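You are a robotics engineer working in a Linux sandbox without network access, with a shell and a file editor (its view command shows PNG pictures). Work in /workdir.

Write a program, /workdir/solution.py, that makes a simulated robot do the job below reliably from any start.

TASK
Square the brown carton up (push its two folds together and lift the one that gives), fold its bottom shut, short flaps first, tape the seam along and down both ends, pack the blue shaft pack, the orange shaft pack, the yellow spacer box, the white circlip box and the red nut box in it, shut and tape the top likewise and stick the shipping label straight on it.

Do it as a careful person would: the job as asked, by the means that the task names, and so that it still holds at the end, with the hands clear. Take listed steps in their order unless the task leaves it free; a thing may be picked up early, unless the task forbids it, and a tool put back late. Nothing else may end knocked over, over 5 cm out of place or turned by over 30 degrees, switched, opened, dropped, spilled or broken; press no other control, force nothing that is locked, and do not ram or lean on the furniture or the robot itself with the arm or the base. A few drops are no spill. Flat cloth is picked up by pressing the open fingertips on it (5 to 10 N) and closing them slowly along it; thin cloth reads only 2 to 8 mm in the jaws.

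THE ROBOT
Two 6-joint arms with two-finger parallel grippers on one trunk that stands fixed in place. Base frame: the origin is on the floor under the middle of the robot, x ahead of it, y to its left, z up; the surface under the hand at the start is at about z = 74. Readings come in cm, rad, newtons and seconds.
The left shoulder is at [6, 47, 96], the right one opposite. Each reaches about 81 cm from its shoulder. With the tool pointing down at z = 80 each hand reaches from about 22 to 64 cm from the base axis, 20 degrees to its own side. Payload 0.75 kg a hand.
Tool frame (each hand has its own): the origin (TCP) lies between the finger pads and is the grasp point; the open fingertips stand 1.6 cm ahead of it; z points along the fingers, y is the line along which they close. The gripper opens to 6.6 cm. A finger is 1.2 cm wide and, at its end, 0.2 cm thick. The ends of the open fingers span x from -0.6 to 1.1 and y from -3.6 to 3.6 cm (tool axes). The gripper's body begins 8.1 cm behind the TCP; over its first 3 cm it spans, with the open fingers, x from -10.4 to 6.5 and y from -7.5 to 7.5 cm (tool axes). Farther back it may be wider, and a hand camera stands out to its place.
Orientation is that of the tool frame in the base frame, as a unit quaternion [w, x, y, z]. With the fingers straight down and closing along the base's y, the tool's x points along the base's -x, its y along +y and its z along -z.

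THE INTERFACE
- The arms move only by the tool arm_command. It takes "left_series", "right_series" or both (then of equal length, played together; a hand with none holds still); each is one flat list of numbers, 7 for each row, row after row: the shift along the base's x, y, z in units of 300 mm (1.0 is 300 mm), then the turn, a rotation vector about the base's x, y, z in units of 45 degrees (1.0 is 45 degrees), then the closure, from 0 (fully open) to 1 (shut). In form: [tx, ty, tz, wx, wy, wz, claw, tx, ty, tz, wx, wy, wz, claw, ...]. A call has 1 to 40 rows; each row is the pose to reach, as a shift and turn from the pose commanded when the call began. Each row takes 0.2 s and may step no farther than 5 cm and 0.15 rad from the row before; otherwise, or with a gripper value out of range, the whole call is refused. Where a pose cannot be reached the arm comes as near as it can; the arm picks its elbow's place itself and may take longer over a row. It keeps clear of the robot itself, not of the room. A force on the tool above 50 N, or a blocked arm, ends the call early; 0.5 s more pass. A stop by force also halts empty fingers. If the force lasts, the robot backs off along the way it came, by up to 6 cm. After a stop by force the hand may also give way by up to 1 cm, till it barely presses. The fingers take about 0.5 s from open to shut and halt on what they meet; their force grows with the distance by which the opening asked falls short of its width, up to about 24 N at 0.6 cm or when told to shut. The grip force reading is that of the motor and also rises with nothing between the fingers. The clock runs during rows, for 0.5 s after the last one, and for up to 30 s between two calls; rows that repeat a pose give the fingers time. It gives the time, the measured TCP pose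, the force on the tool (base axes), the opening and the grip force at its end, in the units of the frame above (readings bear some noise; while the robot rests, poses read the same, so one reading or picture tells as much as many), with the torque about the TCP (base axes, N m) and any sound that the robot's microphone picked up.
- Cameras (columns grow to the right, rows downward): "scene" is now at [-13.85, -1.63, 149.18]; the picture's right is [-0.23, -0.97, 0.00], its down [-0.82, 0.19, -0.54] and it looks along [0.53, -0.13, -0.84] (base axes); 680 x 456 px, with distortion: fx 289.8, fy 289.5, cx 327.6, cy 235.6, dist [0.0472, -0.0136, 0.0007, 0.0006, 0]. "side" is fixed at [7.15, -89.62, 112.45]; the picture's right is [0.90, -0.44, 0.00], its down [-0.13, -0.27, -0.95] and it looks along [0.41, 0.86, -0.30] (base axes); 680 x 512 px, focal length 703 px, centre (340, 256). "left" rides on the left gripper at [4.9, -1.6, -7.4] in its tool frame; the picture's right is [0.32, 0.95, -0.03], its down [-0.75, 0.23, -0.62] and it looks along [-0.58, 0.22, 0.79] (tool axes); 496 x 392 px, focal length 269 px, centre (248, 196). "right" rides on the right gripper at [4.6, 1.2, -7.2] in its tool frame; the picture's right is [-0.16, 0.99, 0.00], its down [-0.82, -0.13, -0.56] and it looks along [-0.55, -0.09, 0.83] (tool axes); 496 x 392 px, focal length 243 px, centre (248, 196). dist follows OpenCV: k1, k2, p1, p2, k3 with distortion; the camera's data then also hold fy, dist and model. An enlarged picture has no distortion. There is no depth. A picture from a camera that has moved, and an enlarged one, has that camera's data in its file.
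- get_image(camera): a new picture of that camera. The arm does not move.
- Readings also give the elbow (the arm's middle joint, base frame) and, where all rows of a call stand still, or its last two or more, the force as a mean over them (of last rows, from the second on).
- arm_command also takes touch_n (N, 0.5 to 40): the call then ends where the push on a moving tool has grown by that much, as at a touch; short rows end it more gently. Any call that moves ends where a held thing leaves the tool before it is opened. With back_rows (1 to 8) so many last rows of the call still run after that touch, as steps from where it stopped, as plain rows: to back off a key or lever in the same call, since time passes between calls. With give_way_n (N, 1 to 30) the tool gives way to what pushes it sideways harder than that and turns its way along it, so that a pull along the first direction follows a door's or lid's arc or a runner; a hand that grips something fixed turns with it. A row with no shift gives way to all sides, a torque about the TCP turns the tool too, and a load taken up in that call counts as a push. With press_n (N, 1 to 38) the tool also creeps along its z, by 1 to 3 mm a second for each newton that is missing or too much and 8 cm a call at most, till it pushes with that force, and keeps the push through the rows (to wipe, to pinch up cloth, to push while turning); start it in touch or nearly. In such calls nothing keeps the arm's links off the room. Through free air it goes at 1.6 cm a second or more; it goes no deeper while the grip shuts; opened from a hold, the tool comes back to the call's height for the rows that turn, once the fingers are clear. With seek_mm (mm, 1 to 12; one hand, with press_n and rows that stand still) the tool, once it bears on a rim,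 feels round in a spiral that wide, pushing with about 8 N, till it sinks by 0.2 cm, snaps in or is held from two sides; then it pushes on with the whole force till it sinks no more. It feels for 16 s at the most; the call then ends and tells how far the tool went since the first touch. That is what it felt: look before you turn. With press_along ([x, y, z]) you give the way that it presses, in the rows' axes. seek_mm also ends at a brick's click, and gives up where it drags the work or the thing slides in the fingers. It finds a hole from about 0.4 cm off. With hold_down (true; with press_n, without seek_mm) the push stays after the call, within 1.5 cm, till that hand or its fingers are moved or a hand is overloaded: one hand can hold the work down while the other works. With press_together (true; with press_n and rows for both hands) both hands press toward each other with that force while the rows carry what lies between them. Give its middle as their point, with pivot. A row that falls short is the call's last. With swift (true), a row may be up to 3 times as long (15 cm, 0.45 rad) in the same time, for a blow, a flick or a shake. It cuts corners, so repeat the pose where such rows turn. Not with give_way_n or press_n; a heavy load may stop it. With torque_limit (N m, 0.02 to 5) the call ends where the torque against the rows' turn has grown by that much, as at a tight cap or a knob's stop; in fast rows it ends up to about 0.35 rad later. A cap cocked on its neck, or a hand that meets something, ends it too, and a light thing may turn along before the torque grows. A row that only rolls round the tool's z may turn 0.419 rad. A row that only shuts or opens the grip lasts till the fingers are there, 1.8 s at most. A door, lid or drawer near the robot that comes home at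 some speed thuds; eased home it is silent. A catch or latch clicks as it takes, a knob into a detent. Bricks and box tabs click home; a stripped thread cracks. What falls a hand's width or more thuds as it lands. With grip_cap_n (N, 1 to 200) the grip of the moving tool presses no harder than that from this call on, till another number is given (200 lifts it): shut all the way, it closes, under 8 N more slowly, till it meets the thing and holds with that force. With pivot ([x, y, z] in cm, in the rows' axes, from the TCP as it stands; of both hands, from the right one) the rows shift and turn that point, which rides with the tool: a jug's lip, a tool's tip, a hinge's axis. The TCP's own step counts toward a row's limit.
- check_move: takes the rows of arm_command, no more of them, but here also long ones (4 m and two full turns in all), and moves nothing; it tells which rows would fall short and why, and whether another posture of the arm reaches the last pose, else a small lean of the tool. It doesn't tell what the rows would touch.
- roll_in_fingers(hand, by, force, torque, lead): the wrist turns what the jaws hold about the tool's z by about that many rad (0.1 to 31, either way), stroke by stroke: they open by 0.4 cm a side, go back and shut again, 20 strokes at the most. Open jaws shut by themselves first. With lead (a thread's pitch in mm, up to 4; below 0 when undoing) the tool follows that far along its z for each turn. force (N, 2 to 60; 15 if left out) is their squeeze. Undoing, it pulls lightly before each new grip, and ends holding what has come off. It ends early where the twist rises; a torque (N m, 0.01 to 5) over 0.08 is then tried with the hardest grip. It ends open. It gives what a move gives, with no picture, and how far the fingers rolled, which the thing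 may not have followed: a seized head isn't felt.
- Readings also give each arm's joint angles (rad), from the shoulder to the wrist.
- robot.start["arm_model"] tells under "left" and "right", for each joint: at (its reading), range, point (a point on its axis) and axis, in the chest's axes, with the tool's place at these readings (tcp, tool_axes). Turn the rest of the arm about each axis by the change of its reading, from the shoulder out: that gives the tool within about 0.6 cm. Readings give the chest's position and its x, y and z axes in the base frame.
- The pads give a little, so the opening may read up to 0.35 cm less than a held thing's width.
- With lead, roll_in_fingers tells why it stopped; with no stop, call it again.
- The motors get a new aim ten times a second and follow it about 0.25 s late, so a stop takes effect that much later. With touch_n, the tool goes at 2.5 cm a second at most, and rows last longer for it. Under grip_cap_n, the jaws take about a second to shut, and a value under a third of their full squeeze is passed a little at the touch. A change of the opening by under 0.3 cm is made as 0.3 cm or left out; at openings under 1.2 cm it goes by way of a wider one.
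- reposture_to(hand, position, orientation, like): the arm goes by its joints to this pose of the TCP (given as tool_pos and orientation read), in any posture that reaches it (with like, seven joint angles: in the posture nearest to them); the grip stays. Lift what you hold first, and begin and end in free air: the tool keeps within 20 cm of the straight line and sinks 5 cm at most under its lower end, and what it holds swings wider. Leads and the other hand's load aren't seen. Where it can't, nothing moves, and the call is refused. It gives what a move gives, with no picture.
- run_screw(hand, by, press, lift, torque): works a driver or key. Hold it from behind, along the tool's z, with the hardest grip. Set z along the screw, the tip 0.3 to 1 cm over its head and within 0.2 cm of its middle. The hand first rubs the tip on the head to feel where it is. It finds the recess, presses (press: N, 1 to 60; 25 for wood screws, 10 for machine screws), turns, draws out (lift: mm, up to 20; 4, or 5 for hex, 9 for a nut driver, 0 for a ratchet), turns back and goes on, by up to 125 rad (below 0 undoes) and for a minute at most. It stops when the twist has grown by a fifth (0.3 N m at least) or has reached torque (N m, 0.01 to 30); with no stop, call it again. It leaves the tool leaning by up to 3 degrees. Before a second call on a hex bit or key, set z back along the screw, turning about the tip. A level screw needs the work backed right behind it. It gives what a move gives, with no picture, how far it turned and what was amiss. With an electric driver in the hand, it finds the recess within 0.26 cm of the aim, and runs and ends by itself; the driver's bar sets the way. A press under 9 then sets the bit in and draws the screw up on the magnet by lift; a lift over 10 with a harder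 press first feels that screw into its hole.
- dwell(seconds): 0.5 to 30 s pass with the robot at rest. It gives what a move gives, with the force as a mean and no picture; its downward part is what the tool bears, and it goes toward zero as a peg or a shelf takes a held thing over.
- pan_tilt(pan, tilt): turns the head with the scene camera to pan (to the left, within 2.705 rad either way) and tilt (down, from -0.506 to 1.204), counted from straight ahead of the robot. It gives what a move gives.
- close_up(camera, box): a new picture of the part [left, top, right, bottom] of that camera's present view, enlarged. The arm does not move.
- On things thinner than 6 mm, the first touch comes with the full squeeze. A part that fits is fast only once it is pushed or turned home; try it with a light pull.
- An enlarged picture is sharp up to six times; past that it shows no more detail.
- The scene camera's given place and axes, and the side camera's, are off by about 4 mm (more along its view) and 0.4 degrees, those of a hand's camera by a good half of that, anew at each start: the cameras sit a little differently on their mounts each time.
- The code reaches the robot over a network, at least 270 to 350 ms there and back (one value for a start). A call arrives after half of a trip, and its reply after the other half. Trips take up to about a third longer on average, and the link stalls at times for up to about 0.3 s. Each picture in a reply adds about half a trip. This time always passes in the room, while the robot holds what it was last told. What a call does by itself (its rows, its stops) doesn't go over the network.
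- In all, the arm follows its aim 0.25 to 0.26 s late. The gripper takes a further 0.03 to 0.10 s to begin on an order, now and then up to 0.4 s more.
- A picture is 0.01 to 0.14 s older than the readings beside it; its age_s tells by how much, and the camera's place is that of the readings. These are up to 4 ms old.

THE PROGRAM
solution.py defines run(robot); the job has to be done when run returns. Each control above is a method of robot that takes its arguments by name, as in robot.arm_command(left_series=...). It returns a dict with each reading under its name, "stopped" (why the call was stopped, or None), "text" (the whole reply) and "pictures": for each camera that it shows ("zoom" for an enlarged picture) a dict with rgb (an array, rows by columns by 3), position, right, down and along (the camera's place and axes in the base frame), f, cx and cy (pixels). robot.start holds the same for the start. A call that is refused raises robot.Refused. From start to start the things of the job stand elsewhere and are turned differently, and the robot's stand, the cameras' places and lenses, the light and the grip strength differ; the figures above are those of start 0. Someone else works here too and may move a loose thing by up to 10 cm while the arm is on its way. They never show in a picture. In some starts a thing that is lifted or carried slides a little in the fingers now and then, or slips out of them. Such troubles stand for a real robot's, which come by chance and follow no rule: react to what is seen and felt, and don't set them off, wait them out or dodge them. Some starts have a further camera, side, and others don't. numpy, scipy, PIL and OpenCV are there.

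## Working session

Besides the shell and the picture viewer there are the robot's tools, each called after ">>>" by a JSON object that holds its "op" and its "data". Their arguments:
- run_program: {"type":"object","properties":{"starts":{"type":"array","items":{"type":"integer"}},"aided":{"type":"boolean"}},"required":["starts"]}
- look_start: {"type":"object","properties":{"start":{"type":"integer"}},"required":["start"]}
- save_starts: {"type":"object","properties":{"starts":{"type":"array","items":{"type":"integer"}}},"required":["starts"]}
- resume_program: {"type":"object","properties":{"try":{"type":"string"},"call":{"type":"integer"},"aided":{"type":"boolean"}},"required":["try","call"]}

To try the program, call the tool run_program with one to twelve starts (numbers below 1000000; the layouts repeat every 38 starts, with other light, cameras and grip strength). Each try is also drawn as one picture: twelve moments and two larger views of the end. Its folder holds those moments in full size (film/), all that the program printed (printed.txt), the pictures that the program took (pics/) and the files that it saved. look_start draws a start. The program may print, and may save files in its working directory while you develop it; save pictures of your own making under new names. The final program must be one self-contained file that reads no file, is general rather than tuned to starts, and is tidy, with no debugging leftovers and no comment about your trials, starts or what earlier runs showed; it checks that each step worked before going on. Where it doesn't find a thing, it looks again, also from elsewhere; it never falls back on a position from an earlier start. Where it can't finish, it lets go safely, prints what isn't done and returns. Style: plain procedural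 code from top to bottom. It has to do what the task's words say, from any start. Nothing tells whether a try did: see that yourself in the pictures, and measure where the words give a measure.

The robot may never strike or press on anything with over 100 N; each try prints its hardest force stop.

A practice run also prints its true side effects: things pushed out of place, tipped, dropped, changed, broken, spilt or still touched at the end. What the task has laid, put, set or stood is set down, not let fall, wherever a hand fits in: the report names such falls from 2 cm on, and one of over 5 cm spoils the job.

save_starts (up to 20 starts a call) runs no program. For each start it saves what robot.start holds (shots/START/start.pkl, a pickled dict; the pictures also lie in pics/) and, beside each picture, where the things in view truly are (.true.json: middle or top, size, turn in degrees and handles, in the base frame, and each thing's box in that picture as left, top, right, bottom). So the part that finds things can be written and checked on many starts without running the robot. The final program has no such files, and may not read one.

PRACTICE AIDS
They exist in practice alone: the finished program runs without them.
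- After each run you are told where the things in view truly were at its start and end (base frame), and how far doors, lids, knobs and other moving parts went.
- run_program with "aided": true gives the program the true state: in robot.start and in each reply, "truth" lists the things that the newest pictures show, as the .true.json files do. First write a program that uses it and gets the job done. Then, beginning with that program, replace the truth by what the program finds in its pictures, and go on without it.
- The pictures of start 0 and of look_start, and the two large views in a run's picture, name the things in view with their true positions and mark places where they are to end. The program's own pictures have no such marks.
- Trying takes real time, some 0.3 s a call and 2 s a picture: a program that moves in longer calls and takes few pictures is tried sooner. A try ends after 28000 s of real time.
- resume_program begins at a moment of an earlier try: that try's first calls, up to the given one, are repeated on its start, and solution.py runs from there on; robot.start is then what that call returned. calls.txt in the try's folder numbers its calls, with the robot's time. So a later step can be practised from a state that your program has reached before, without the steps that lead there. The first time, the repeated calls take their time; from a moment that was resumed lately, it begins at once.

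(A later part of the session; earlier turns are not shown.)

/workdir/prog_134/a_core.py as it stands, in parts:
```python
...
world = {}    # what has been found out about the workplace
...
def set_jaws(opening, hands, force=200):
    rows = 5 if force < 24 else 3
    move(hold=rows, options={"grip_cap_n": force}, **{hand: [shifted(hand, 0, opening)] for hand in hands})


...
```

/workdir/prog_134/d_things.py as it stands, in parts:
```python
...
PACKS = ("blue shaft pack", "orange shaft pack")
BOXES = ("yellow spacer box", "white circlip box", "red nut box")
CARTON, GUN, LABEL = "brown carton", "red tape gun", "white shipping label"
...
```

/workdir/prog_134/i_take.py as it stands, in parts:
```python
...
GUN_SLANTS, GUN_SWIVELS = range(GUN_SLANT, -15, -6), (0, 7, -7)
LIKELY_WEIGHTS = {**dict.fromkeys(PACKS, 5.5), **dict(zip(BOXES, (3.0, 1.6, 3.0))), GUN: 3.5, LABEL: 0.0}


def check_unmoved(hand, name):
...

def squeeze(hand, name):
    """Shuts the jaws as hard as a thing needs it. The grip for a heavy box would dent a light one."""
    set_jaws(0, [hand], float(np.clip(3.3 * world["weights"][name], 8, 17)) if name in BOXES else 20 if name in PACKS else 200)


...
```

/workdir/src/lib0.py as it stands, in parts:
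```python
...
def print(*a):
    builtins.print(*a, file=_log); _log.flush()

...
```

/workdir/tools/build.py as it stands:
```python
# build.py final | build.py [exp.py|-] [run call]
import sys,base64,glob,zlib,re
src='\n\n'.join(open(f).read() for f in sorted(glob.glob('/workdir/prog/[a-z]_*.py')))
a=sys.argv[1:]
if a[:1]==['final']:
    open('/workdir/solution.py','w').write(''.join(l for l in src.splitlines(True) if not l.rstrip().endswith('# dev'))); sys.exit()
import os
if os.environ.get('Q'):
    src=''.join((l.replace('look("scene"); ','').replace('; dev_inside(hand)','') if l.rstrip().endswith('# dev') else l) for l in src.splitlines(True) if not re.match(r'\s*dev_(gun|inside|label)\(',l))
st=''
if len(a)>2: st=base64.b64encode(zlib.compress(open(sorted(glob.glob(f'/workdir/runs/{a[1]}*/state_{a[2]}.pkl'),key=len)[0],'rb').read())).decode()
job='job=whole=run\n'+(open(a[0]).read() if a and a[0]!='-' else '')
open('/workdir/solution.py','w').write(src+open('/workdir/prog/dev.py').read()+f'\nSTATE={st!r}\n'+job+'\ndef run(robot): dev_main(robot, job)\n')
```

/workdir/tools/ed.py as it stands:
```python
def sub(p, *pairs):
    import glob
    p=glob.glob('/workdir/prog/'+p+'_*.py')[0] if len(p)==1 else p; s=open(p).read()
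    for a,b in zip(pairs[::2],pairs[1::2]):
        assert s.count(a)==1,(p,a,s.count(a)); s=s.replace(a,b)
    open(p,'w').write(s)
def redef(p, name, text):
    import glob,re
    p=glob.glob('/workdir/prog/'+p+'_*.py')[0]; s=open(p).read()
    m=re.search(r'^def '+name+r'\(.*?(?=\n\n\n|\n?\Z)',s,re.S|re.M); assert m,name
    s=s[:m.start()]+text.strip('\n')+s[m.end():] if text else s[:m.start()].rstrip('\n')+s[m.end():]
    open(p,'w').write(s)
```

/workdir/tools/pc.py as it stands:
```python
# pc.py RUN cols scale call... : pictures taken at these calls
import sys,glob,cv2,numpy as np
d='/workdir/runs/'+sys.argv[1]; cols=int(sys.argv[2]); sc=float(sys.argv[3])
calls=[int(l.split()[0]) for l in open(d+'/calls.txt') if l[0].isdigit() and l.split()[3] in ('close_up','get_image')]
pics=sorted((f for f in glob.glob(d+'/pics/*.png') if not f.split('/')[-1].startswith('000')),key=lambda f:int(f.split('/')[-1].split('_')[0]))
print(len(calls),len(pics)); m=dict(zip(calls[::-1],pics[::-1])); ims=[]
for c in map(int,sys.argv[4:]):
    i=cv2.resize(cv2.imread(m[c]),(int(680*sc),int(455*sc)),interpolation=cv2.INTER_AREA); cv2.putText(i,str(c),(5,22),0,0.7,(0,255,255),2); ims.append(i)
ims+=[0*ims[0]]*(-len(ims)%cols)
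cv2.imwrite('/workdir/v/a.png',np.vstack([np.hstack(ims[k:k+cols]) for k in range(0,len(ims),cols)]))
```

>>> {"op": "resume_program", "data": {"try": "136_start31415", "call": 428}}

```text
start 31415: the program ran to its end; ended at 1092 s after 20 calls; force stops 0; side effects: ct shafts orange broken; picture: runs/144_start31415/film.png
truly, at the start (base frame, cm): brown carton middle [37.6, -14.5, 73.9], turned -91.0 degrees; blue shaft pack middle [59.6, -3.9, 75.0], turned -72.0 degrees; brown carton inside top [33.1, -14.4, 82.1], turned -91.0 degrees; orange shaft pack middle [58.2, -29.7, 75.0], turned -89.0 degrees; yellow spacer box middle [46.3, 10.0, 75.3], turned 172.0 degrees; white circlip box middle [46.1, 19.9, 75.3], turned -110.0 degrees; red nut box middle [31.6, 7.2, 75.5], turned -167.0 degrees; shipping label middle [63.0, 15.8, 81.1], turned -91.0 degrees; brown carton left wall middle [37.7, -9.0, 74.6], turned to 2.0 degrees (shut 90.0, open 0.0); brown carton front bottom flap middle [28.4, -14.3, 73.9], turned to 0.0 degrees (shut 90.0, open 0.0); brown carton front top flap middle [46.7, -14.7, 73.9], turned to 0.0 degrees (shut 90.0, open 0.0); brown carton left bottom flap middle [28.9, -8.8, 74.6], turned to 0.0 degrees (shut 90.0, open 0.0); brown carton left top flap middle [46.4, -9.2, 74.6], turned to 0.0 degrees (shut 90.0, open 0.0); brown carton back wall middle [37.2, -30.5, 74.9], turned to 178.0 degrees (shut 90.0, open 0.0); brown carton back bottom flap middle [28.1, -30.3, 74.9], turned to 0.0 degrees (shut 90.0, open 0.0); brown carton back top flap middle [46.3, -30.7, 74.9], turned to 0.0 degrees (shut 90.0, open 0.0)
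truly, at the end (base frame, cm): brown carton middle [42.1, -1.6, 79.0], turned -93.0 degrees; blue shaft pack middle [36.2, -1.2, 75.9], turned -93.0 degrees; brown carton inside top [33.9, -1.2, 74.5], turned -93.0 degrees; orange shaft pack middle [57.8, -29.7, 75.0], turned -90.0 degrees; yellow spacer box middle [27.8, 22.8, 75.3], turned -90.0 degrees; white circlip box middle [46.1, 19.9, 75.3], turned -110.0 degrees; red nut box middle [28.9, 32.2, 75.3], turned 90.0 degrees; shipping label middle [63.0, 15.8, 81.1], turned -91.0 degrees; leaflet middle [80.5, -19.5, 86.8], turned -97.0 degrees; brown carton front top flap middle [42.7, -1.7, 88.1], turned to -9.5 degrees (shut 90.0, open 0.0); brown carton right wall middle [33.2, -14.7, 79.0], turned to 90.9 degrees (shut 90.0, open 0.0); brown carton right top flap middle [33.1, -15.7, 87.6], turned to -14.9 degrees (shut 90.0, open 0.0); brown carton right bottom flap middle [33.5, -10.6, 74.3], turned to 89.8 degrees (shut 90.0, open 0.0); brown carton front bottom flap middle [38.0, -1.4, 73.9], turned to 90.1 degrees (shut 90.0, open 0.0); brown carton back bottom flap middle [29.8, -0.7, 73.9], turned to 90.1 degrees (shut 90.0, open 0.0); label feeder middle [65.6, 15.7, 77.3], turned -91.0 degrees
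truly, parts that move: brown carton left wall turns from 90 (shut) to 0 (open) degrees: 2 at the start, 2 to 135 on the way, 90.9 at the end; brown carton front bottom flap turns from 90 (shut) to 0 (open) degrees: 0 at the start, 0 to 90.3 on the way, 90.1 at the end; brown carton front top flap turns from 90 (shut) to 0 (open) degrees: 0 at the start, -9.5 to 1.4 on the way, -9.5 at the end; brown carton left bottom flap turns from 90 (shut) to 0 (open) degrees: 0 at the start, -14.4 to 104.7 on the way, 89.8 at the end; brown carton left top flap turns from 90 (shut) to 0 (open) degrees: 0 at the start, -15.3 to 0 on the way, -15.3 at the end; brown carton back wall turns from 90 (shut) to 0 (open) degrees: 178 at the start, 45 to 178 on the way, 89.1 at the end; brown carton back bottom flap turns from 90 (shut) to 0 (open) degrees: 0 at the start, -0.2 to 90.3 on the way, 90.1 at the end; brown carton back top flap turns from 90 (shut) to 0 (open) degrees: 0 at the start, -9.5 to 3.5 on the way, -9.5 at the end
[(78.66, -7.3), (80.5, -7.6), (77.97, 1.9), (75.84, 2.3)] 2.88 11.9
14.0 12.4 | 15.0 13.5 | 16.0 13.4 | 17.0 14.5 | 18.0 15.3 | 19.0 14.4 | CRACK
[(77.72, -5.1), (79.87, -5.9)] 5.0 0.1
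by sag [0.95 2.28] force [2.2 1.7] give 0.232
```

```bash
cd /workdir && python3 tools/pc.py 136_start215 5 0.38 450 452 462 467 471 479 484 486 494 497 499 505 521 523 543 545 553 559 561 567
```

```text
226 226
```

View /workdir/v/a.png

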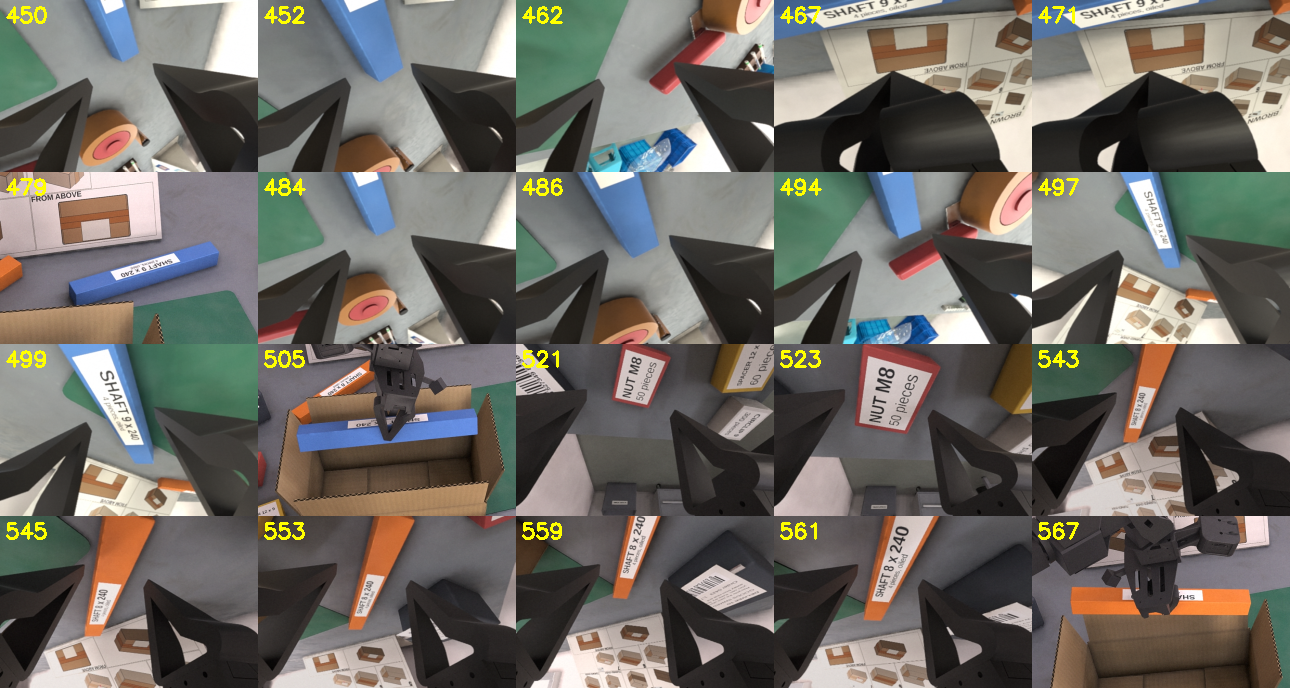

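>>> {"op": "resume_program", "data": {"try": "136_start215", "call": 546}}

```text
start 215: the program ran to its end; ended at 1419 s after 28 calls; force stops 0; side effects: ct shafts orange broken; picture: runs/145_start215/film.png
truly, at the start (base frame, cm): brown carton middle [41.4, -7.2, 75.1], turned -65.0 degrees; blue shaft pack middle [70.2, -19.2, 76.2], turned 103.0 degrees; brown carton inside top [37.4, -9.1, 83.3], turned -65.0 degrees; orange shaft pack middle [64.6, 9.0, 76.2], turned 129.0 degrees; yellow spacer box middle [33.1, 22.7, 76.8], turned -73.0 degrees; white circlip box middle [47.1, 17.5, 76.8], turned -128.0 degrees; red nut box middle [45.2, 27.7, 76.8], turned -94.0 degrees; shipping label middle [58.1, 30.2, 82.3], turned -57.0 degrees; brown carton front bottom flap middle [33.1, -11.0, 75.1], turned to 0.0 degrees (shut 90.0, open 0.0); brown carton left bottom flap middle [31.2, -5.9, 75.8], turned to 0.0 degrees (shut 90.0, open 0.0); brown carton left wall middle [39.1, -2.2, 75.8], turned to 2.0 degrees (shut 90.0, open 0.0); brown carton back bottom flap middle [39.9, -25.5, 76.1], turned to 0.0 degrees (shut 90.0, open 0.0); brown carton back wall middle [48.2, -21.7, 76.1], turned to 178.0 degrees (shut 90.0, open 0.0); brown carton left top flap middle [47.0, 1.5, 75.8], turned to 0.0 degrees (shut 90.0, open 0.0); brown carton front top flap middle [49.7, -3.3, 75.1], turned to 0.0 degrees (shut 90.0, open 0.0); brown carton right bottom flap middle [42.5, -30.4, 75.4], turned to -0.0 degrees (shut 90.0, open 0.0)
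truly, at the end (base frame, cm): brown carton middle [43.5, -0.5, 80.3], turned -92.0 degrees; blue shaft pack middle [32.5, 0.0, 77.1], turned 89.0 degrees; brown carton inside top [35.4, -0.3, 75.8], turned -92.0 degrees; orange shaft pack middle [64.9, 9.8, 76.2], turned 129.0 degrees; yellow spacer box middle [33.1, 22.7, 76.8], turned -73.0 degrees; white circlip box middle [27.5, 31.9, 76.8], turned 91.0 degrees; red nut box middle [39.6, 39.2, 76.8], turned 0.0 degrees; shipping label middle [58.1, 30.2, 82.3], turned -57.0 degrees; label feeder middle [60.2, 31.6, 78.5], turned -57.0 degrees; brown carton front top flap middle [44.1, -0.5, 89.4], turned to -8.2 degrees (shut 90.0, open 0.0); brown carton left wall middle [35.8, 13.6, 80.3], turned to 91.5 degrees (shut 90.0, open 0.0); brown carton left top flap middle [35.7, 14.7, 88.9], turned to -15.7 degrees (shut 90.0, open 0.0); brown carton left bottom flap middle [35.6, 9.6, 75.6], turned to 89.7 degrees (shut 90.0, open 0.0); brown carton front bottom flap middle [39.5, -0.4, 75.2], turned to 89.6 degrees (shut 90.0, open 0.0); leaflet middle [85.2, -3.6, 88.0], turned -87.0 degrees; brown carton back bottom flap middle [31.3, 0.3, 75.2], turned to 89.9 degrees (shut 90.0, open 0.0)
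truly, parts that move: brown carton front bottom flap turns from 90 (shut) to 0 (open) degrees: 0 at the start, -0.7 to 90.3 on the way, 89.6 at the end; brown carton left bottom flap turns from 90 (shut) to 0 (open) degrees: 0 at the start, -15.1 to 101.1 on the way, 89.7 at the end; brown carton left wall turns from 90 (shut) to 0 (open) degrees: 2 at the start, 2 to 98.5 on the way, 91.5 at the end; brown carton back bottom flap turns from 90 (shut) to 0 (open) degrees: 0 at the start, -0.7 to 90.3 on the way, 89.9 at the end; brown carton back wall turns from 90 (shut) to 0 (open) degrees: 178 at the start, 45 to 178 on the way, 88.5 at the end; brown carton left top flap turns from 90 (shut) to 0 (open) degrees: 0 at the start, -15.7 to 0 on the way, -15.7 at the end; brown carton front top flap turns from 90 (shut) to 0 (open) degrees: 0 at the start, -8.2 to 1.6 on the way, -8.2 at the end; brown carton right bottom flap turns from 90 (shut) to 0 (open) degrees: -0 at the start, -10.7 to 108.2 on the way, 89.7 at the end
[(79.61, -9.0), (80.22, -11.0), (79.14, 1.5), (77.45, 9.7)] 2.94 11.9
14.0 13.0 | 15.0 14.9 | 16.0 14.7 | 17.0 14.0 | 18.0 15.2 | 19.0 15.8 | 20.0 16.6 | 21.0 18.5 | 22.0 18.8 | 23.0 20.7 | CRACK
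[(79.24, -5.4), (81.14, -6.8)] 5.05 0.0
by sag [3.64 8.38] force [3.6 4.2] give 0.273
```

```bash
cd /workdir && grep -n "^PACKS\|^BOXES\|PACKS, BOXES" prog/*.py | head -3; python3 - <<'E'
exec(open('/workdir/tools/ed.py').read())
sub('i', '''GUN: 3.5, LABEL: 0.0}
''', '''GUN: 3.5, LABEL: 0.0}
SQUEEZE_PER_WEIGHT = {**dict(zip(PACKS, (3.0, 2.55))), **dict.fromkeys(BOXES, 3.3)}
''')
redef('i','squeeze','''def squeeze(hand, name):
    """Shuts the jaws as hard as a thing needs it. The grip for a heavy pack or box would crush a light one."""
    set_jaws(0, [hand], 200 if name == GUN else float(np.clip(SQUEEZE_PER_WEIGHT[name] * world["weights"][name], 8, 17)))
''')
E
grep -n "squeeze(" prog/*.py | cut -c1-140; diff prog/i_take.py prog_134/i_take.py; Q=1 python3 tools/build.py exp/go.py; cat exp/go.py
```

```text
prog/d_things.py:3:PACKS = ("blue shaft pack", "orange shaft pack")
prog/d_things.py:4:BOXES = ("yellow spacer box", "white circlip box", "red nut box")
prog/i_take.py:55:def squeeze(hand, name):
prog/i_take.py:64:    squeeze(hand, name)
prog/i_take.py:93:    squeeze(hand, name)
prog/l_pack.py:227:    squeeze(hand, name)
7d6
< SQUEEZE_PER_WEIGHT = {**dict(zip(PACKS, (3.0, 2.55))), **dict.fromkeys(BOXES, 3.3)}
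56,57c55,56
<     """Shuts the jaws as hard as a thing needs it. The grip for a heavy pack or box would crush a light one."""
<     set_jaws(0, [hand], 200 if name == GUN else float(np.clip(SQUEEZE_PER_WEIGHT[name] * world["weights"][name], 8, 17)))
---
>     """Shuts the jaws as hard as a thing needs it. The grip for a heavy box would dent a light one."""
>     set_jaws(0, [hand], float(np.clip(3.3 * world["weights"][name], 8, 17)) if name in BOXES else 20 if name in PACKS else 200)
def job(robot):
    DEV['allow']=DEV.get('troubles',0)+6
    whole(robot)
```

```bash
cd /workdir && cat > tools/pick.py <<'E'
import sys,random
random.seed(int(sys.argv[1])); print([38*random.randrange(100,26000)+int(l) for l in sys.argv[2:]])
E
python3 tools/pick.py 146 2 4 7 9 10 11 13 15; python3 tools/pick.py 147 17 19 21 22 23 25 27 14 0 30 33 36
```

```text
[169824, 177920, 779919, 412385, 965818, 84941, 201755, 705751]
[757433, 803871, 189071, 494744, 551061, 768005, 562237, 231396, 783484, 921150, 392231, 519724]
```

>>> {"op": "run_program", "data": {"starts": [215,31415,271828,39,169824,177920,779919,412385,965818,84941,201755,705751]}}

```text
start 215: the program ran to its end; ended at 1988 s after 799 calls; force stops 0; side effects: none; picture: runs/146_start215/film.png
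truly, at the start (base frame, cm): brown carton middle [41.4, -7.2, 75.1], turned -65.0 degrees; blue shaft pack middle [70.2, -19.2, 76.2], turned 103.0 degrees; brown carton inside top [37.4, -9.1, 83.3], turned -65.0 degrees; orange shaft pack middle [64.6, 9.0, 76.2], turned 129.0 degrees; yellow spacer box middle [33.1, 22.7, 76.8], turned -73.0 degrees; white circlip box middle [47.1, 17.5, 76.8], turned -128.0 degrees; red nut box middle [45.2, 27.7, 76.8], turned -94.0 degrees; shipping label middle [58.1, 30.2, 82.3], turned -57.0 degrees; brown carton front bottom flap middle [33.1, -11.0, 75.1], turned to 0.0 degrees (shut 90.0, open 0.0); brown carton left bottom flap middle [31.2, -5.9, 75.8], turned to 0.0 degrees (shut 90.0, open 0.0); brown carton left wall middle [39.1, -2.2, 75.8], turned to 2.0 degrees (shut 90.0, open 0.0); brown carton back bottom flap middle [39.9, -25.5, 76.1], turned to 0.0 degrees (shut 90.0, open 0.0); brown carton back wall middle [48.2, -21.7, 76.1], turned to 178.0 degrees (shut 90.0, open 0.0); brown carton left top flap middle [47.0, 1.5, 75.8], turned to 0.0 degrees (shut 90.0, open 0.0); brown carton front top flap middle [49.7, -3.3, 75.1], turned to 0.0 degrees (shut 90.0, open 0.0); brown carton right bottom flap middle [42.5, -30.4, 75.4], turned to -0.0 degrees (shut 90.0, open 0.0)
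truly, at the end (base frame, cm): brown carton middle [44.8, -12.1, 80.2], turned -52.0 degrees; blue shaft pack middle [35.9, -19.0, 77.1], turned -53.0 degrees; brown carton inside top [38.4, -17.1, 75.7], turned -52.0 degrees; orange shaft pack middle [40.1, -15.6, 77.1], turned 127.0 degrees; yellow spacer box middle [43.8, -23.9, 80.5], turned -52.0 degrees; white circlip box middle [33.1, -10.4, 80.5], turned 129.0 degrees; red nut box middle [38.3, -17.3, 80.5], turned -52.0 degrees; shipping label middle [41.2, -14.5, 85.5], turned -141.0 degrees
truly, parts that move: brown carton front bottom flap turns from 90 (shut) to 0 (open) degrees: 0 at the start, -3.8 to 90.3 on the way, 90 at the end; brown carton left bottom flap turns from 90 (shut) to 0 (open) degrees: 0 at the start, -15.5 to 102.9 on the way, 89.7 at the end; brown carton left wall turns from 90 (shut) to 0 (open) degrees: 2 at the start, 2 to 98.4 on the way, 91.9 at the end; brown carton back bottom flap turns from 90 (shut) to 0 (open) degrees: 0 at the start, -5.7 to 90.3 on the way, 90 at the end; brown carton back wall turns from 90 (shut) to 0 (open) degrees: 178 at the start, 45 to 178 on the way, 88.1 at the end; brown carton left top flap turns from 90 (shut) to 0 (open) degrees: 0 at the start, -15.8 to 102.3 on the way, 89.9 at the end; brown carton front top flap turns from 90 (shut) to 0 (open) degrees: 0 at the start, -9.7 to 90.3 on the way, 90.2 at the end; brown carton right bottom flap turns from 90 (shut) to 0 (open) degrees: -0 at the start, -9.8 to 110.4 on the way, 89.7 at the end
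Trouble in making room: stopped in row 8 (left hand): the held thing left the tool; the commanded pose is now the measured one.
Trouble in shutting and taping its bottom: the short flaps do not fold in.
Trouble in packing the orange shaft pack: stopped in row 4 (left hand): the held thing left the tool; the commanded pose is now the measured one.

start 31415: the program ran to its end; ended at 1651 s after 667 calls; force stops 0; side effects: none; picture: runs/146_start31415/film.png
truly, at the start (base frame, cm): brown carton middle [37.6, -14.5, 73.9], turned -91.0 degrees; blue shaft pack middle [59.6, -3.9, 75.0], turned -72.0 degrees; brown carton inside top [33.1, -14.4, 82.1], turned -91.0 degrees; orange shaft pack middle [58.2, -29.7, 75.0], turned -89.0 degrees; yellow spacer box middle [46.3, 10.0, 75.3], turned 172.0 degrees; white circlip box middle [46.1, 19.9, 75.3], turned -110.0 degrees; red nut box middle [31.6, 7.2, 75.5], turned -167.0 degrees; shipping label middle [63.0, 15.8, 81.1], turned -91.0 degrees; brown carton left wall middle [37.7, -9.0, 74.6], turned to 2.0 degrees (shut 90.0, open 0.0); brown carton front bottom flap middle [28.4, -14.3, 73.9], turned to 0.0 degrees (shut 90.0, open 0.0); brown carton front top flap middle [46.7, -14.7, 73.9], turned to 0.0 degrees (shut 90.0, open 0.0); brown carton left bottom flap middle [28.9, -8.8, 74.6], turned to 0.0 degrees (shut 90.0, open 0.0); brown carton left top flap middle [46.4, -9.2, 74.6], turned to 0.0 degrees (shut 90.0, open 0.0); brown carton back wall middle [37.2, -30.5, 74.9], turned to 178.0 degrees (shut 90.0, open 0.0); brown carton back bottom flap middle [28.1, -30.3, 74.9], turned to 0.0 degrees (shut 90.0, open 0.0); brown carton back top flap middle [46.3,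 -30.7, 74.9], turned to 0.0 degrees (shut 90.0, open 0.0)
truly, at the end (base frame, cm): brown carton middle [44.1, -12.1, 79.0], turned -53.0 degrees; blue shaft pack middle [39.7, -15.4, 75.9], turned 127.0 degrees; brown carton inside top [37.6, -17.1, 74.5], turned -53.0 degrees; orange shaft pack middle [35.5, -18.6, 75.9], turned 127.0 degrees; yellow spacer box middle [42.8, -23.9, 79.1], turned -52.0 degrees; white circlip box middle [32.4, -10.4, 79.1], turned 128.0 degrees; red nut box middle [37.7, -17.1, 79.1], turned 127.0 degrees; shipping label middle [40.6, -14.5, 84.2], turned -141.0 degrees; red tape gun middle [46.3, -59.9, 76.5], turned 63.0 degrees
truly, parts that move: brown carton left wall turns from 90 (shut) to 0 (open) degrees: 2 at the start, 2 to 98.2 on the way, 91.1 at the end; brown carton front bottom flap turns from 90 (shut) to 0 (open) degrees: 0 at the start, 0 to 90.3 on the way, 90 at the end; brown carton front top flap turns from 90 (shut) to 0 (open) degrees: 0 at the start, -10 to 90.3 on the way, 90.2 at the end; brown carton left bottom flap turns from 90 (shut) to 0 (open) degrees: 0 at the start, -14.5 to 102.7 on the way, 89.7 at the end; brown carton left top flap turns from 90 (shut) to 0 (open) degrees: 0 at the start, -15.4 to 103.2 on the way, 89.9 at the end; brown carton back wall turns from 90 (shut) to 0 (open) degrees: 178 at the start, 45 to 178 on the way, 88.9 at the end; brown carton back bottom flap turns from 90 (shut) to 0 (open) degrees: 0 at the start, -0.2 to 90.3 on the way, 90 at the end; brown carton back top flap turns from 90 (shut) to 0 (open) degrees: 0 at the start, -10.1 to 90.3 on the way, 90.1 at the end

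start 271828: the program ran to its end; ended at 1596 s after 662 calls; force stops 0; side effects: none; picture: runs/146_start271828/film.png
truly, at the start (base frame, cm): brown carton middle [45.3, -5.0, 73.4], turned -94.0 degrees; blue shaft pack middle [61.6, 8.1, 74.4], turned -77.0 degrees; brown carton inside top [40.8, -4.7, 81.6], turned -94.0 degrees; orange shaft pack middle [65.4, -22.2, 74.4], turned -82.0 degrees; yellow spacer box middle [42.4, 28.3, 75.0], turned -28.0 degrees; white circlip box middle [39.8, 38.7, 75.0], turned -16.0 degrees; red nut box middle [29.1, 29.7, 75.0], turned 133.0 degrees; shipping label middle [63.6, 29.4, 80.5], turned -68.0 degrees; brown carton front bottom flap middle [36.1, -4.4, 73.4], turned to 0.0 degrees (shut 90.0, open 0.0); brown carton back bottom flap middle [35.1, -20.3, 74.3], turned to 0.0 degrees (shut 90.0, open 0.0); brown carton left bottom flap middle [36.9, 1.1, 74.1], turned to 0.0 degrees (shut 90.0, open 0.0); brown carton back wall middle [44.2, -20.9, 74.3], turned to 178.0 degrees (shut 90.0, open 0.0); brown carton left wall middle [45.6, 0.5, 74.1], turned to 2.0 degrees (shut 90.0, open 0.0); label feeder middle [66.0, 30.4, 76.8], turned -68.0 degrees; brown carton right bottom flap middle [35.2, -25.9, 73.7], turned to -0.0 degrees (shut 90.0, open 0.0); brown carton right wall middle [43.9, -26.5, 73.7], turned to 2.0 degrees (shut 90.0, open 0.0)
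truly, at the end (base frame, cm): brown carton middle [43.7, -12.2, 78.4], turned -54.0 degrees; blue shaft pack middle [38.9, -15.0, 75.3], turned -52.0 degrees; brown carton inside top [37.2, -17.1, 74.0], turned -54.0 degrees; orange shaft pack middle [35.0, -18.3, 75.3], turned 125.0 degrees; yellow spacer box middle [42.5, -23.6, 78.7], turned -53.0 degrees; white circlip box middle [32.2, -10.2, 78.7], turned -53.0 degrees; red nut box middle [37.2, -17.3, 78.7], turned 126.0 degrees; shipping label middle [40.1, -14.7, 83.7], turned -143.0 degrees
truly, parts that move: brown carton front bottom flap turns from 90 (shut) to 0 (open) degrees: 0 at the start, -0.5 to 90.3 on the way, 90 at the end; brown carton back bottom flap turns from 90 (shut) to 0 (open) degrees: 0 at the start, -0.7 to 90.3 on the way, 90 at the end; brown carton left bottom flap turns from 90 (shut) to 0 (open) degrees: 0 at the start, -14 to 102.7 on the way, 89.7 at the end; brown carton back wall turns from 90 (shut) to 0 (open) degrees: 178 at the start, 45 to 178 on the way, 88.1 at the end; brown carton left wall turns from 90 (shut) to 0 (open) degrees: 2 at the start, 2 to 98.7 on the way, 91.9 at the end; brown carton right bottom flap turns from 90 (shut) to 0 (open) degrees: -0 at the start, -9.9 to 111.3 on the way, 89.7 at the end; brown carton right wall turns from 90 (shut) to 0 (open) degrees: 2 at the start, 2 to 135 on the way, 91.9 at the end; brown carton front top flap turns from 90 (shut) to 0 (open) degrees: 0 at the start, -9.7 to 90.3 on the way, 90.2 at the end
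Trouble in packing the blue shaft pack: the blue shaft pack was moved.

start 39: the program ran to its end; ended at 1768 s after 717 calls; force stops 0; side effects: none; picture: runs/146_start39/film.png
truly, at the start (base frame, cm): brown carton middle [45.8, -4.9, 74.0], turned -81.0 degrees; blue shaft pack middle [68.5, -23.2, 75.0], turned -75.0 degrees; brown carton inside top [41.4, -5.6, 82.2], turned -81.0 degrees; orange shaft pack middle [62.5, 7.3, 75.0], turned -80.0 degrees; yellow spacer box middle [38.8, 33.4, 75.5], turned -100.0 degrees; white circlip box middle [30.9, 21.8, 75.5], turned -109.0 degrees; red nut box middle [41.2, 18.1, 75.5], turned -128.0 degrees; shipping label middle [50.2, 29.2, 81.2], turned -81.0 degrees; label feeder middle [52.7, 29.7, 77.4], turned -81.0 degrees; brown carton left bottom flap middle [36.3, -0.8, 74.7], turned to 0.0 degrees (shut 90.0, open 0.0); brown carton left wall middle [44.9, 0.6, 74.7], turned to 2.0 degrees (shut 90.0, open 0.0); brown carton front bottom flap middle [36.8, -6.3, 74.0], turned to 0.0 degrees (shut 90.0, open 0.0); brown carton left top flap middle [53.6, 1.9, 74.7], turned to 0.0 degrees (shut 90.0, open 0.0); brown carton back bottom flap middle [39.3, -22.1, 75.0], turned to 0.0 degrees (shut 90.0, open 0.0); brown carton front top flap middle [54.8, -3.4, 74.0], turned to 0.0 degrees (shut 90.0, open 0.0); brown carton back wall middle [48.3, -20.7, 75.0], turned to 178.0 degrees (shut 90.0, open 0.0)
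truly, at the end (base frame, cm): brown carton middle [45.1, -12.0, 79.1], turned -52.0 degrees; blue shaft pack middle [40.7, -15.5, 76.0], turned -50.0 degrees; brown carton inside top [38.7, -17.0, 74.6], turned -52.0 degrees; orange shaft pack middle [36.7, -18.2, 76.0], turned -51.0 degrees; yellow spacer box middle [44.2, -23.6, 79.2], turned 128.0 degrees; white circlip box middle [33.6, -10.2, 79.2], turned 128.0 degrees; red nut box middle [38.9, -17.0, 79.2], turned 128.0 degrees; shipping label middle [41.5, -14.5, 84.3], turned -141.0 degrees
truly, parts that move: brown carton left bottom flap turns from 90 (shut) to 0 (open) degrees: 0 at the start, -14.5 to 102.4 on the way, 89.7 at the end; brown carton left wall turns from 90 (shut) to 0 (open) degrees: 2 at the start, 2 to 98.5 on the way, 91.4 at the end; brown carton front bottom flap turns from 90 (shut) to 0 (open) degrees: 0 at the start, -1.4 to 90.3 on the way, 90 at the end; brown carton left top flap turns from 90 (shut) to 0 (open) degrees: 0 at the start, -15.6 to 102.4 on the way, 89.9 at the end; brown carton back bottom flap turns from 90 (shut) to 0 (open) degrees: 0 at the start, -1.5 to 90.3 on the way, 90 at the end; brown carton front top flap turns from 90 (shut) to 0 (open) degrees: 0 at the start, -10.3 to 90.3 on the way, 90.2 at the end; brown carton back wall turns from 90 (shut) to 0 (open) degrees: 178 at the start, 45 to 178 on the way, 88.6 at the end; brown carton right bottom flap turns from 90 (shut) to 0 (open) degrees: -0 at the start, -14.5 to 110.2 on the way, 89.7 at the end

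start 169824: the program ran to its end; ended at 1764 s after 749 calls; force stops 0; side effects: none; picture: runs/146_start169824/film.png
truly, at the start (base frame, cm): brown carton middle [39.2, -3.6, 73.5], turned -78.0 degrees; blue shaft pack middle [64.4, 8.8, 74.5], turned -94.0 degrees; brown carton inside top [34.9, -4.5, 81.7], turned -78.0 degrees; orange shaft pack middle [62.0, -21.5, 74.5], turned -94.0 degrees; yellow spacer box middle [35.0, 24.2, 75.1], turned -111.0 degrees; white circlip box middle [44.2, 35.8, 75.1], turned 123.0 degrees; red nut box middle [46.3, 18.8, 75.2], turned 29.0 degrees; shipping label middle [60.5, 33.8, 80.7], turned -114.0 degrees; brown carton front bottom flap middle [30.3, -5.5, 73.5], turned to 0.0 degrees (shut 90.0, open 0.0); brown carton left bottom flap middle [29.5, 0.0, 74.2], turned to 0.0 degrees (shut 90.0, open 0.0); brown carton left wall middle [38.1, 1.8, 74.2], turned to 2.0 degrees (shut 90.0, open 0.0); brown carton front top flap middle [48.1, -1.7, 73.5], turned to 0.0 degrees (shut 90.0, open 0.0); brown carton left top flap middle [46.6, 3.6, 74.2], turned to 0.0 degrees (shut 90.0, open 0.0); brown carton back bottom flap middle [33.6, -21.1, 74.5], turned to 0.0 degrees (shut 90.0, open 0.0); brown carton back wall middle [42.6, -19.2, 74.5], turned to 178.0 degrees (shut 90.0, open 0.0); brown carton back top flap middle [51.5, -17.3, 74.5], turned to 0.0 degrees (shut 90.0, open 0.0)
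truly, at the end (base frame, cm): brown carton middle [43.8, -11.4, 78.6], turned -52.0 degrees; blue shaft pack middle [34.9, -17.8, 75.6], turned -51.0 degrees; brown carton inside top [37.4, -16.5, 74.1], turned -52.0 degrees; orange shaft pack middle [39.3, -14.7, 75.5], turned 129.0 degrees; yellow spacer box middle [43.0, -23.1, 79.0], turned -52.0 degrees; white circlip box middle [32.2, -9.5, 79.0], turned -52.0 degrees; red nut box middle [37.4, -16.4, 79.0], turned -52.0 degrees; shipping label middle [40.4, -13.8, 83.8], turned -141.0 degrees
truly, parts that move: brown carton front bottom flap turns from 90 (shut) to 0 (open) degrees: 0 at the start, 0 to 90.3 on the way, 90 at the end; brown carton left bottom flap turns from 90 (shut) to 0 (open) degrees: 0 at the start, -14.7 to 102.5 on the way, 89.7 at the end; brown carton left wall turns from 90 (shut) to 0 (open) degrees: 2 at the start, 2 to 99.7 on the way, 92.1 at the end; brown carton front top flap turns from 90 (shut) to 0 (open) degrees: 0 at the start, -10.7 to 90.3 on the way, 90.2 at the end; brown carton left top flap turns from 90 (shut) to 0 (open) degrees: 0 at the start, -14.8 to 103.3 on the way, 89.9 at the end; brown carton back bottom flap turns from 90 (shut) to 0 (open) degrees: 0 at the start, 0 to 90.3 on the way, 90 at the end; brown carton back wall turns from 90 (shut) to 0 (open) degrees: 178 at the start, 45 to 178 on the way, 87.9 at the end; brown carton back top flap turns from 90 (shut) to 0 (open) degrees: 0 at the start, -10.4 to 90.3 on the way, 90.1 at the end
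Trouble in packing the yellow spacer box: the yellow spacer box was moved.

start 177920: the program ran to its end; ended at 1871 s after 786 calls; force stops 0; side effects: none; picture: runs/146_start177920/film.png
truly, at the start (base frame, cm): blue shaft pack middle [65.5, -36.8, 76.4], turned 90.0 degrees; brown carton inside top [44.1, -19.8, 83.5], turned -90.0 degrees; orange shaft pack middle [64.5, -9.1, 76.4], turned 99.0 degrees; yellow spacer box middle [41.3, 10.6, 76.9], turned 6.0 degrees; white circlip box middle [47.6, 3.0, 76.9], turned 9.0 degrees; red nut box middle [32.8, 11.8, 76.9], turned -74.0 degrees; shipping label middle [61.3, 13.5, 82.5], turned -108.0 degrees; brown carton left bottom flap middle [39.9, -14.3, 76.0], turned to 0.0 degrees (shut 90.0, open 0.0); brown carton front bottom flap middle [39.5, -19.8, 75.4], turned to 0.0 degrees (shut 90.0, open 0.0); brown carton left wall middle [48.6, -14.3, 76.0], turned to 2.0 degrees (shut 90.0, open 0.0); brown carton back bottom flap middle [39.4, -35.8, 76.3], turned to 0.0 degrees (shut 90.0, open 0.0); brown carton back wall middle [48.5, -35.8, 76.3], turned to 178.0 degrees (shut 90.0, open 0.0); brown carton left top flap middle [57.4, -14.4, 76.0], turned to 0.0 degrees (shut 90.0, open 0.0); brown carton right bottom flap middle [39.7, -41.3, 75.6], turned to -0.0 degrees (shut 90.0, open 0.0); brown carton front top flap middle [57.7, -19.9, 75.4], turned to 0.0 degrees (shut 90.0, open 0.0); brown carton right wall middle [48.5, -41.3, 75.6], turned to 2.0 degrees (shut 90.0, open 0.0)
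truly, at the end (base frame, cm): brown carton middle [44.8, -11.8, 80.4], turned -53.0 degrees; blue shaft pack middle [36.1, -18.6, 77.3], turned -53.0 degrees; brown carton inside top [38.3, -16.8, 76.0], turned -53.0 degrees; orange shaft pack middle [40.5, -15.6, 77.3], turned 129.0 degrees; yellow spacer box middle [38.6, -16.8, 80.6], turned -53.0 degrees; white circlip box middle [33.4, -10.3, 80.6], turned -53.0 degrees; red nut box middle [43.7, -23.8, 80.6], turned -53.0 degrees; shipping label middle [41.7, -14.6, 85.7], turned -142.0 degrees
truly, parts that move: brown carton left bottom flap turns from 90 (shut) to 0 (open) degrees: 0 at the start, -14.4 to 104.7 on the way, 89.7 at the end; brown carton front bottom flap turns from 90 (shut) to 0 (open) degrees: 0 at the start, -16.9 to 90.3 on the way, 90 at the end; brown carton left wall turns from 90 (shut) to 0 (open) degrees: 2 at the start, 2 to 105.3 on the way, 89.8 at the end; brown carton back bottom flap turns from 90 (shut) to 0 (open) degrees: 0 at the start, -32.9 to 90.3 on the way, 90 at the end; brown carton back wall turns from 90 (shut) to 0 (open) degrees: 178 at the start, 45 to 178 on the way, 90.2 at the end; brown carton left top flap turns from 90 (shut) to 0 (open) degrees: 0 at the start, -14.5 to 103.4 on the way, 89.9 at the end; brown carton right bottom flap turns from 90 (shut) to 0 (open) degrees: -0 at the start, -11.5 to 109.3 on the way, 89.7 at the end; brown carton front top flap turns from 90 (shut) to 0 (open) degrees: 0 at the start, -8.7 to 90.3 on the way, 90.2 at the end
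Trouble in making room: the red nut box was moved.
Trouble in shutting and taping its bottom: the short flaps do not fold in.

start 779919: the program ran to its end; ended at 1604 s after 673 calls; force stops 0; side effects: none; picture: runs/146_start779919/film.png
truly, at the start (base frame, cm): brown carton middle [42.6, -2.1, 75.2], turned -80.0 degrees; blue shaft pack middle [63.1, 11.5, 76.3], turned -101.0 degrees; brown carton inside top [38.2, -2.8, 83.4], turned -80.0 degrees; orange shaft pack middle [60.9, -18.2, 76.3], turned -83.0 degrees; yellow spacer box middle [34.7, 27.1, 76.8], turned -33.0 degrees; white circlip box middle [43.4, 21.6, 76.8], turned 72.0 degrees; red nut box middle [38.6, 35.6, 76.8], turned -74.0 degrees; shipping label middle [55.6, 32.4, 82.4], turned -58.0 degrees; brown carton front bottom flap middle [33.6, -3.6, 75.2], turned to 0.0 degrees (shut 90.0, open 0.0); brown carton left bottom flap middle [33.1, 1.9, 75.9], turned to 0.0 degrees (shut 90.0, open 0.0); brown carton left wall middle [41.7, 3.4, 75.9], turned to 2.0 degrees (shut 90.0, open 0.0); brown carton back bottom flap middle [36.3, -19.4, 76.2], turned to 0.0 degrees (shut 90.0, open 0.0); brown carton back wall middle [45.3, -17.8, 76.2], turned to 178.0 degrees (shut 90.0, open 0.0); brown carton right bottom flap middle [37.7, -24.7, 75.5], turned to -0.0 degrees (shut 90.0, open 0.0); brown carton front top flap middle [51.6, -0.5, 75.2], turned to 0.0 degrees (shut 90.0, open 0.0); label feeder middle [57.8, 33.7, 78.6], turned -58.0 degrees
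truly, at the end (base frame, cm): brown carton middle [44.5, -12.1, 80.3], turned -53.0 degrees; blue shaft pack middle [35.8, -18.7, 77.2], turned -54.0 degrees; brown carton inside top [37.9, -17.0, 75.8], turned -53.0 degrees; orange shaft pack middle [40.0, -15.6, 77.2], turned 126.0 degrees; yellow spacer box middle [33.0, -10.5, 80.5], turned -53.0 degrees; white circlip box middle [43.0, -24.3, 80.5], turned -53.0 degrees; red nut box middle [37.9, -17.4, 80.5], turned -53.0 degrees; shipping label middle [40.8, -15.0, 85.6], turned -143.0 degrees; red tape gun middle [45.0, -45.0, 77.8], turned -23.0 degrees
truly, parts that move: brown carton front bottom flap turns from 90 (shut) to 0 (open) degrees: 0 at the start, 0 to 90.3 on the way, 90 at the end; brown carton left bottom flap turns from 90 (shut) to 0 (open) degrees: 0 at the start, -14.4 to 103.7 on the way, 89.7 at the end; brown carton left wall turns from 90 (shut) to 0 (open) degrees: 2 at the start, 2 to 108.7 on the way, 89.8 at the end; brown carton back bottom flap turns from 90 (shut) to 0 (open) degrees: 0 at the start, -0.1 to 90.3 on the way, 90 at the end; brown carton back wall turns from 90 (shut) to 0 (open) degrees: 178 at the start, 45 to 178 on the way, 90.2 at the end; brown carton right bottom flap turns from 90 (shut) to 0 (open) degrees: -0 at the start, -10.2 to 108.6 on the way, 89.7 at the end; brown carton front top flap turns from 90 (shut) to 0 (open) degrees: 0 at the start, -9.5 to 90.3 on the way, 90.2 at the end; brown carton left top flap turns from 90 (shut) to 0 (open) degrees: 0 at the start, -14.4 to 101.6 on the way, 89.9 at the end

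start 412385: the program ran to its end; ended at 1562 s after 642 calls; force stops 0; side effects: none; picture: runs/146_start412385/film.png
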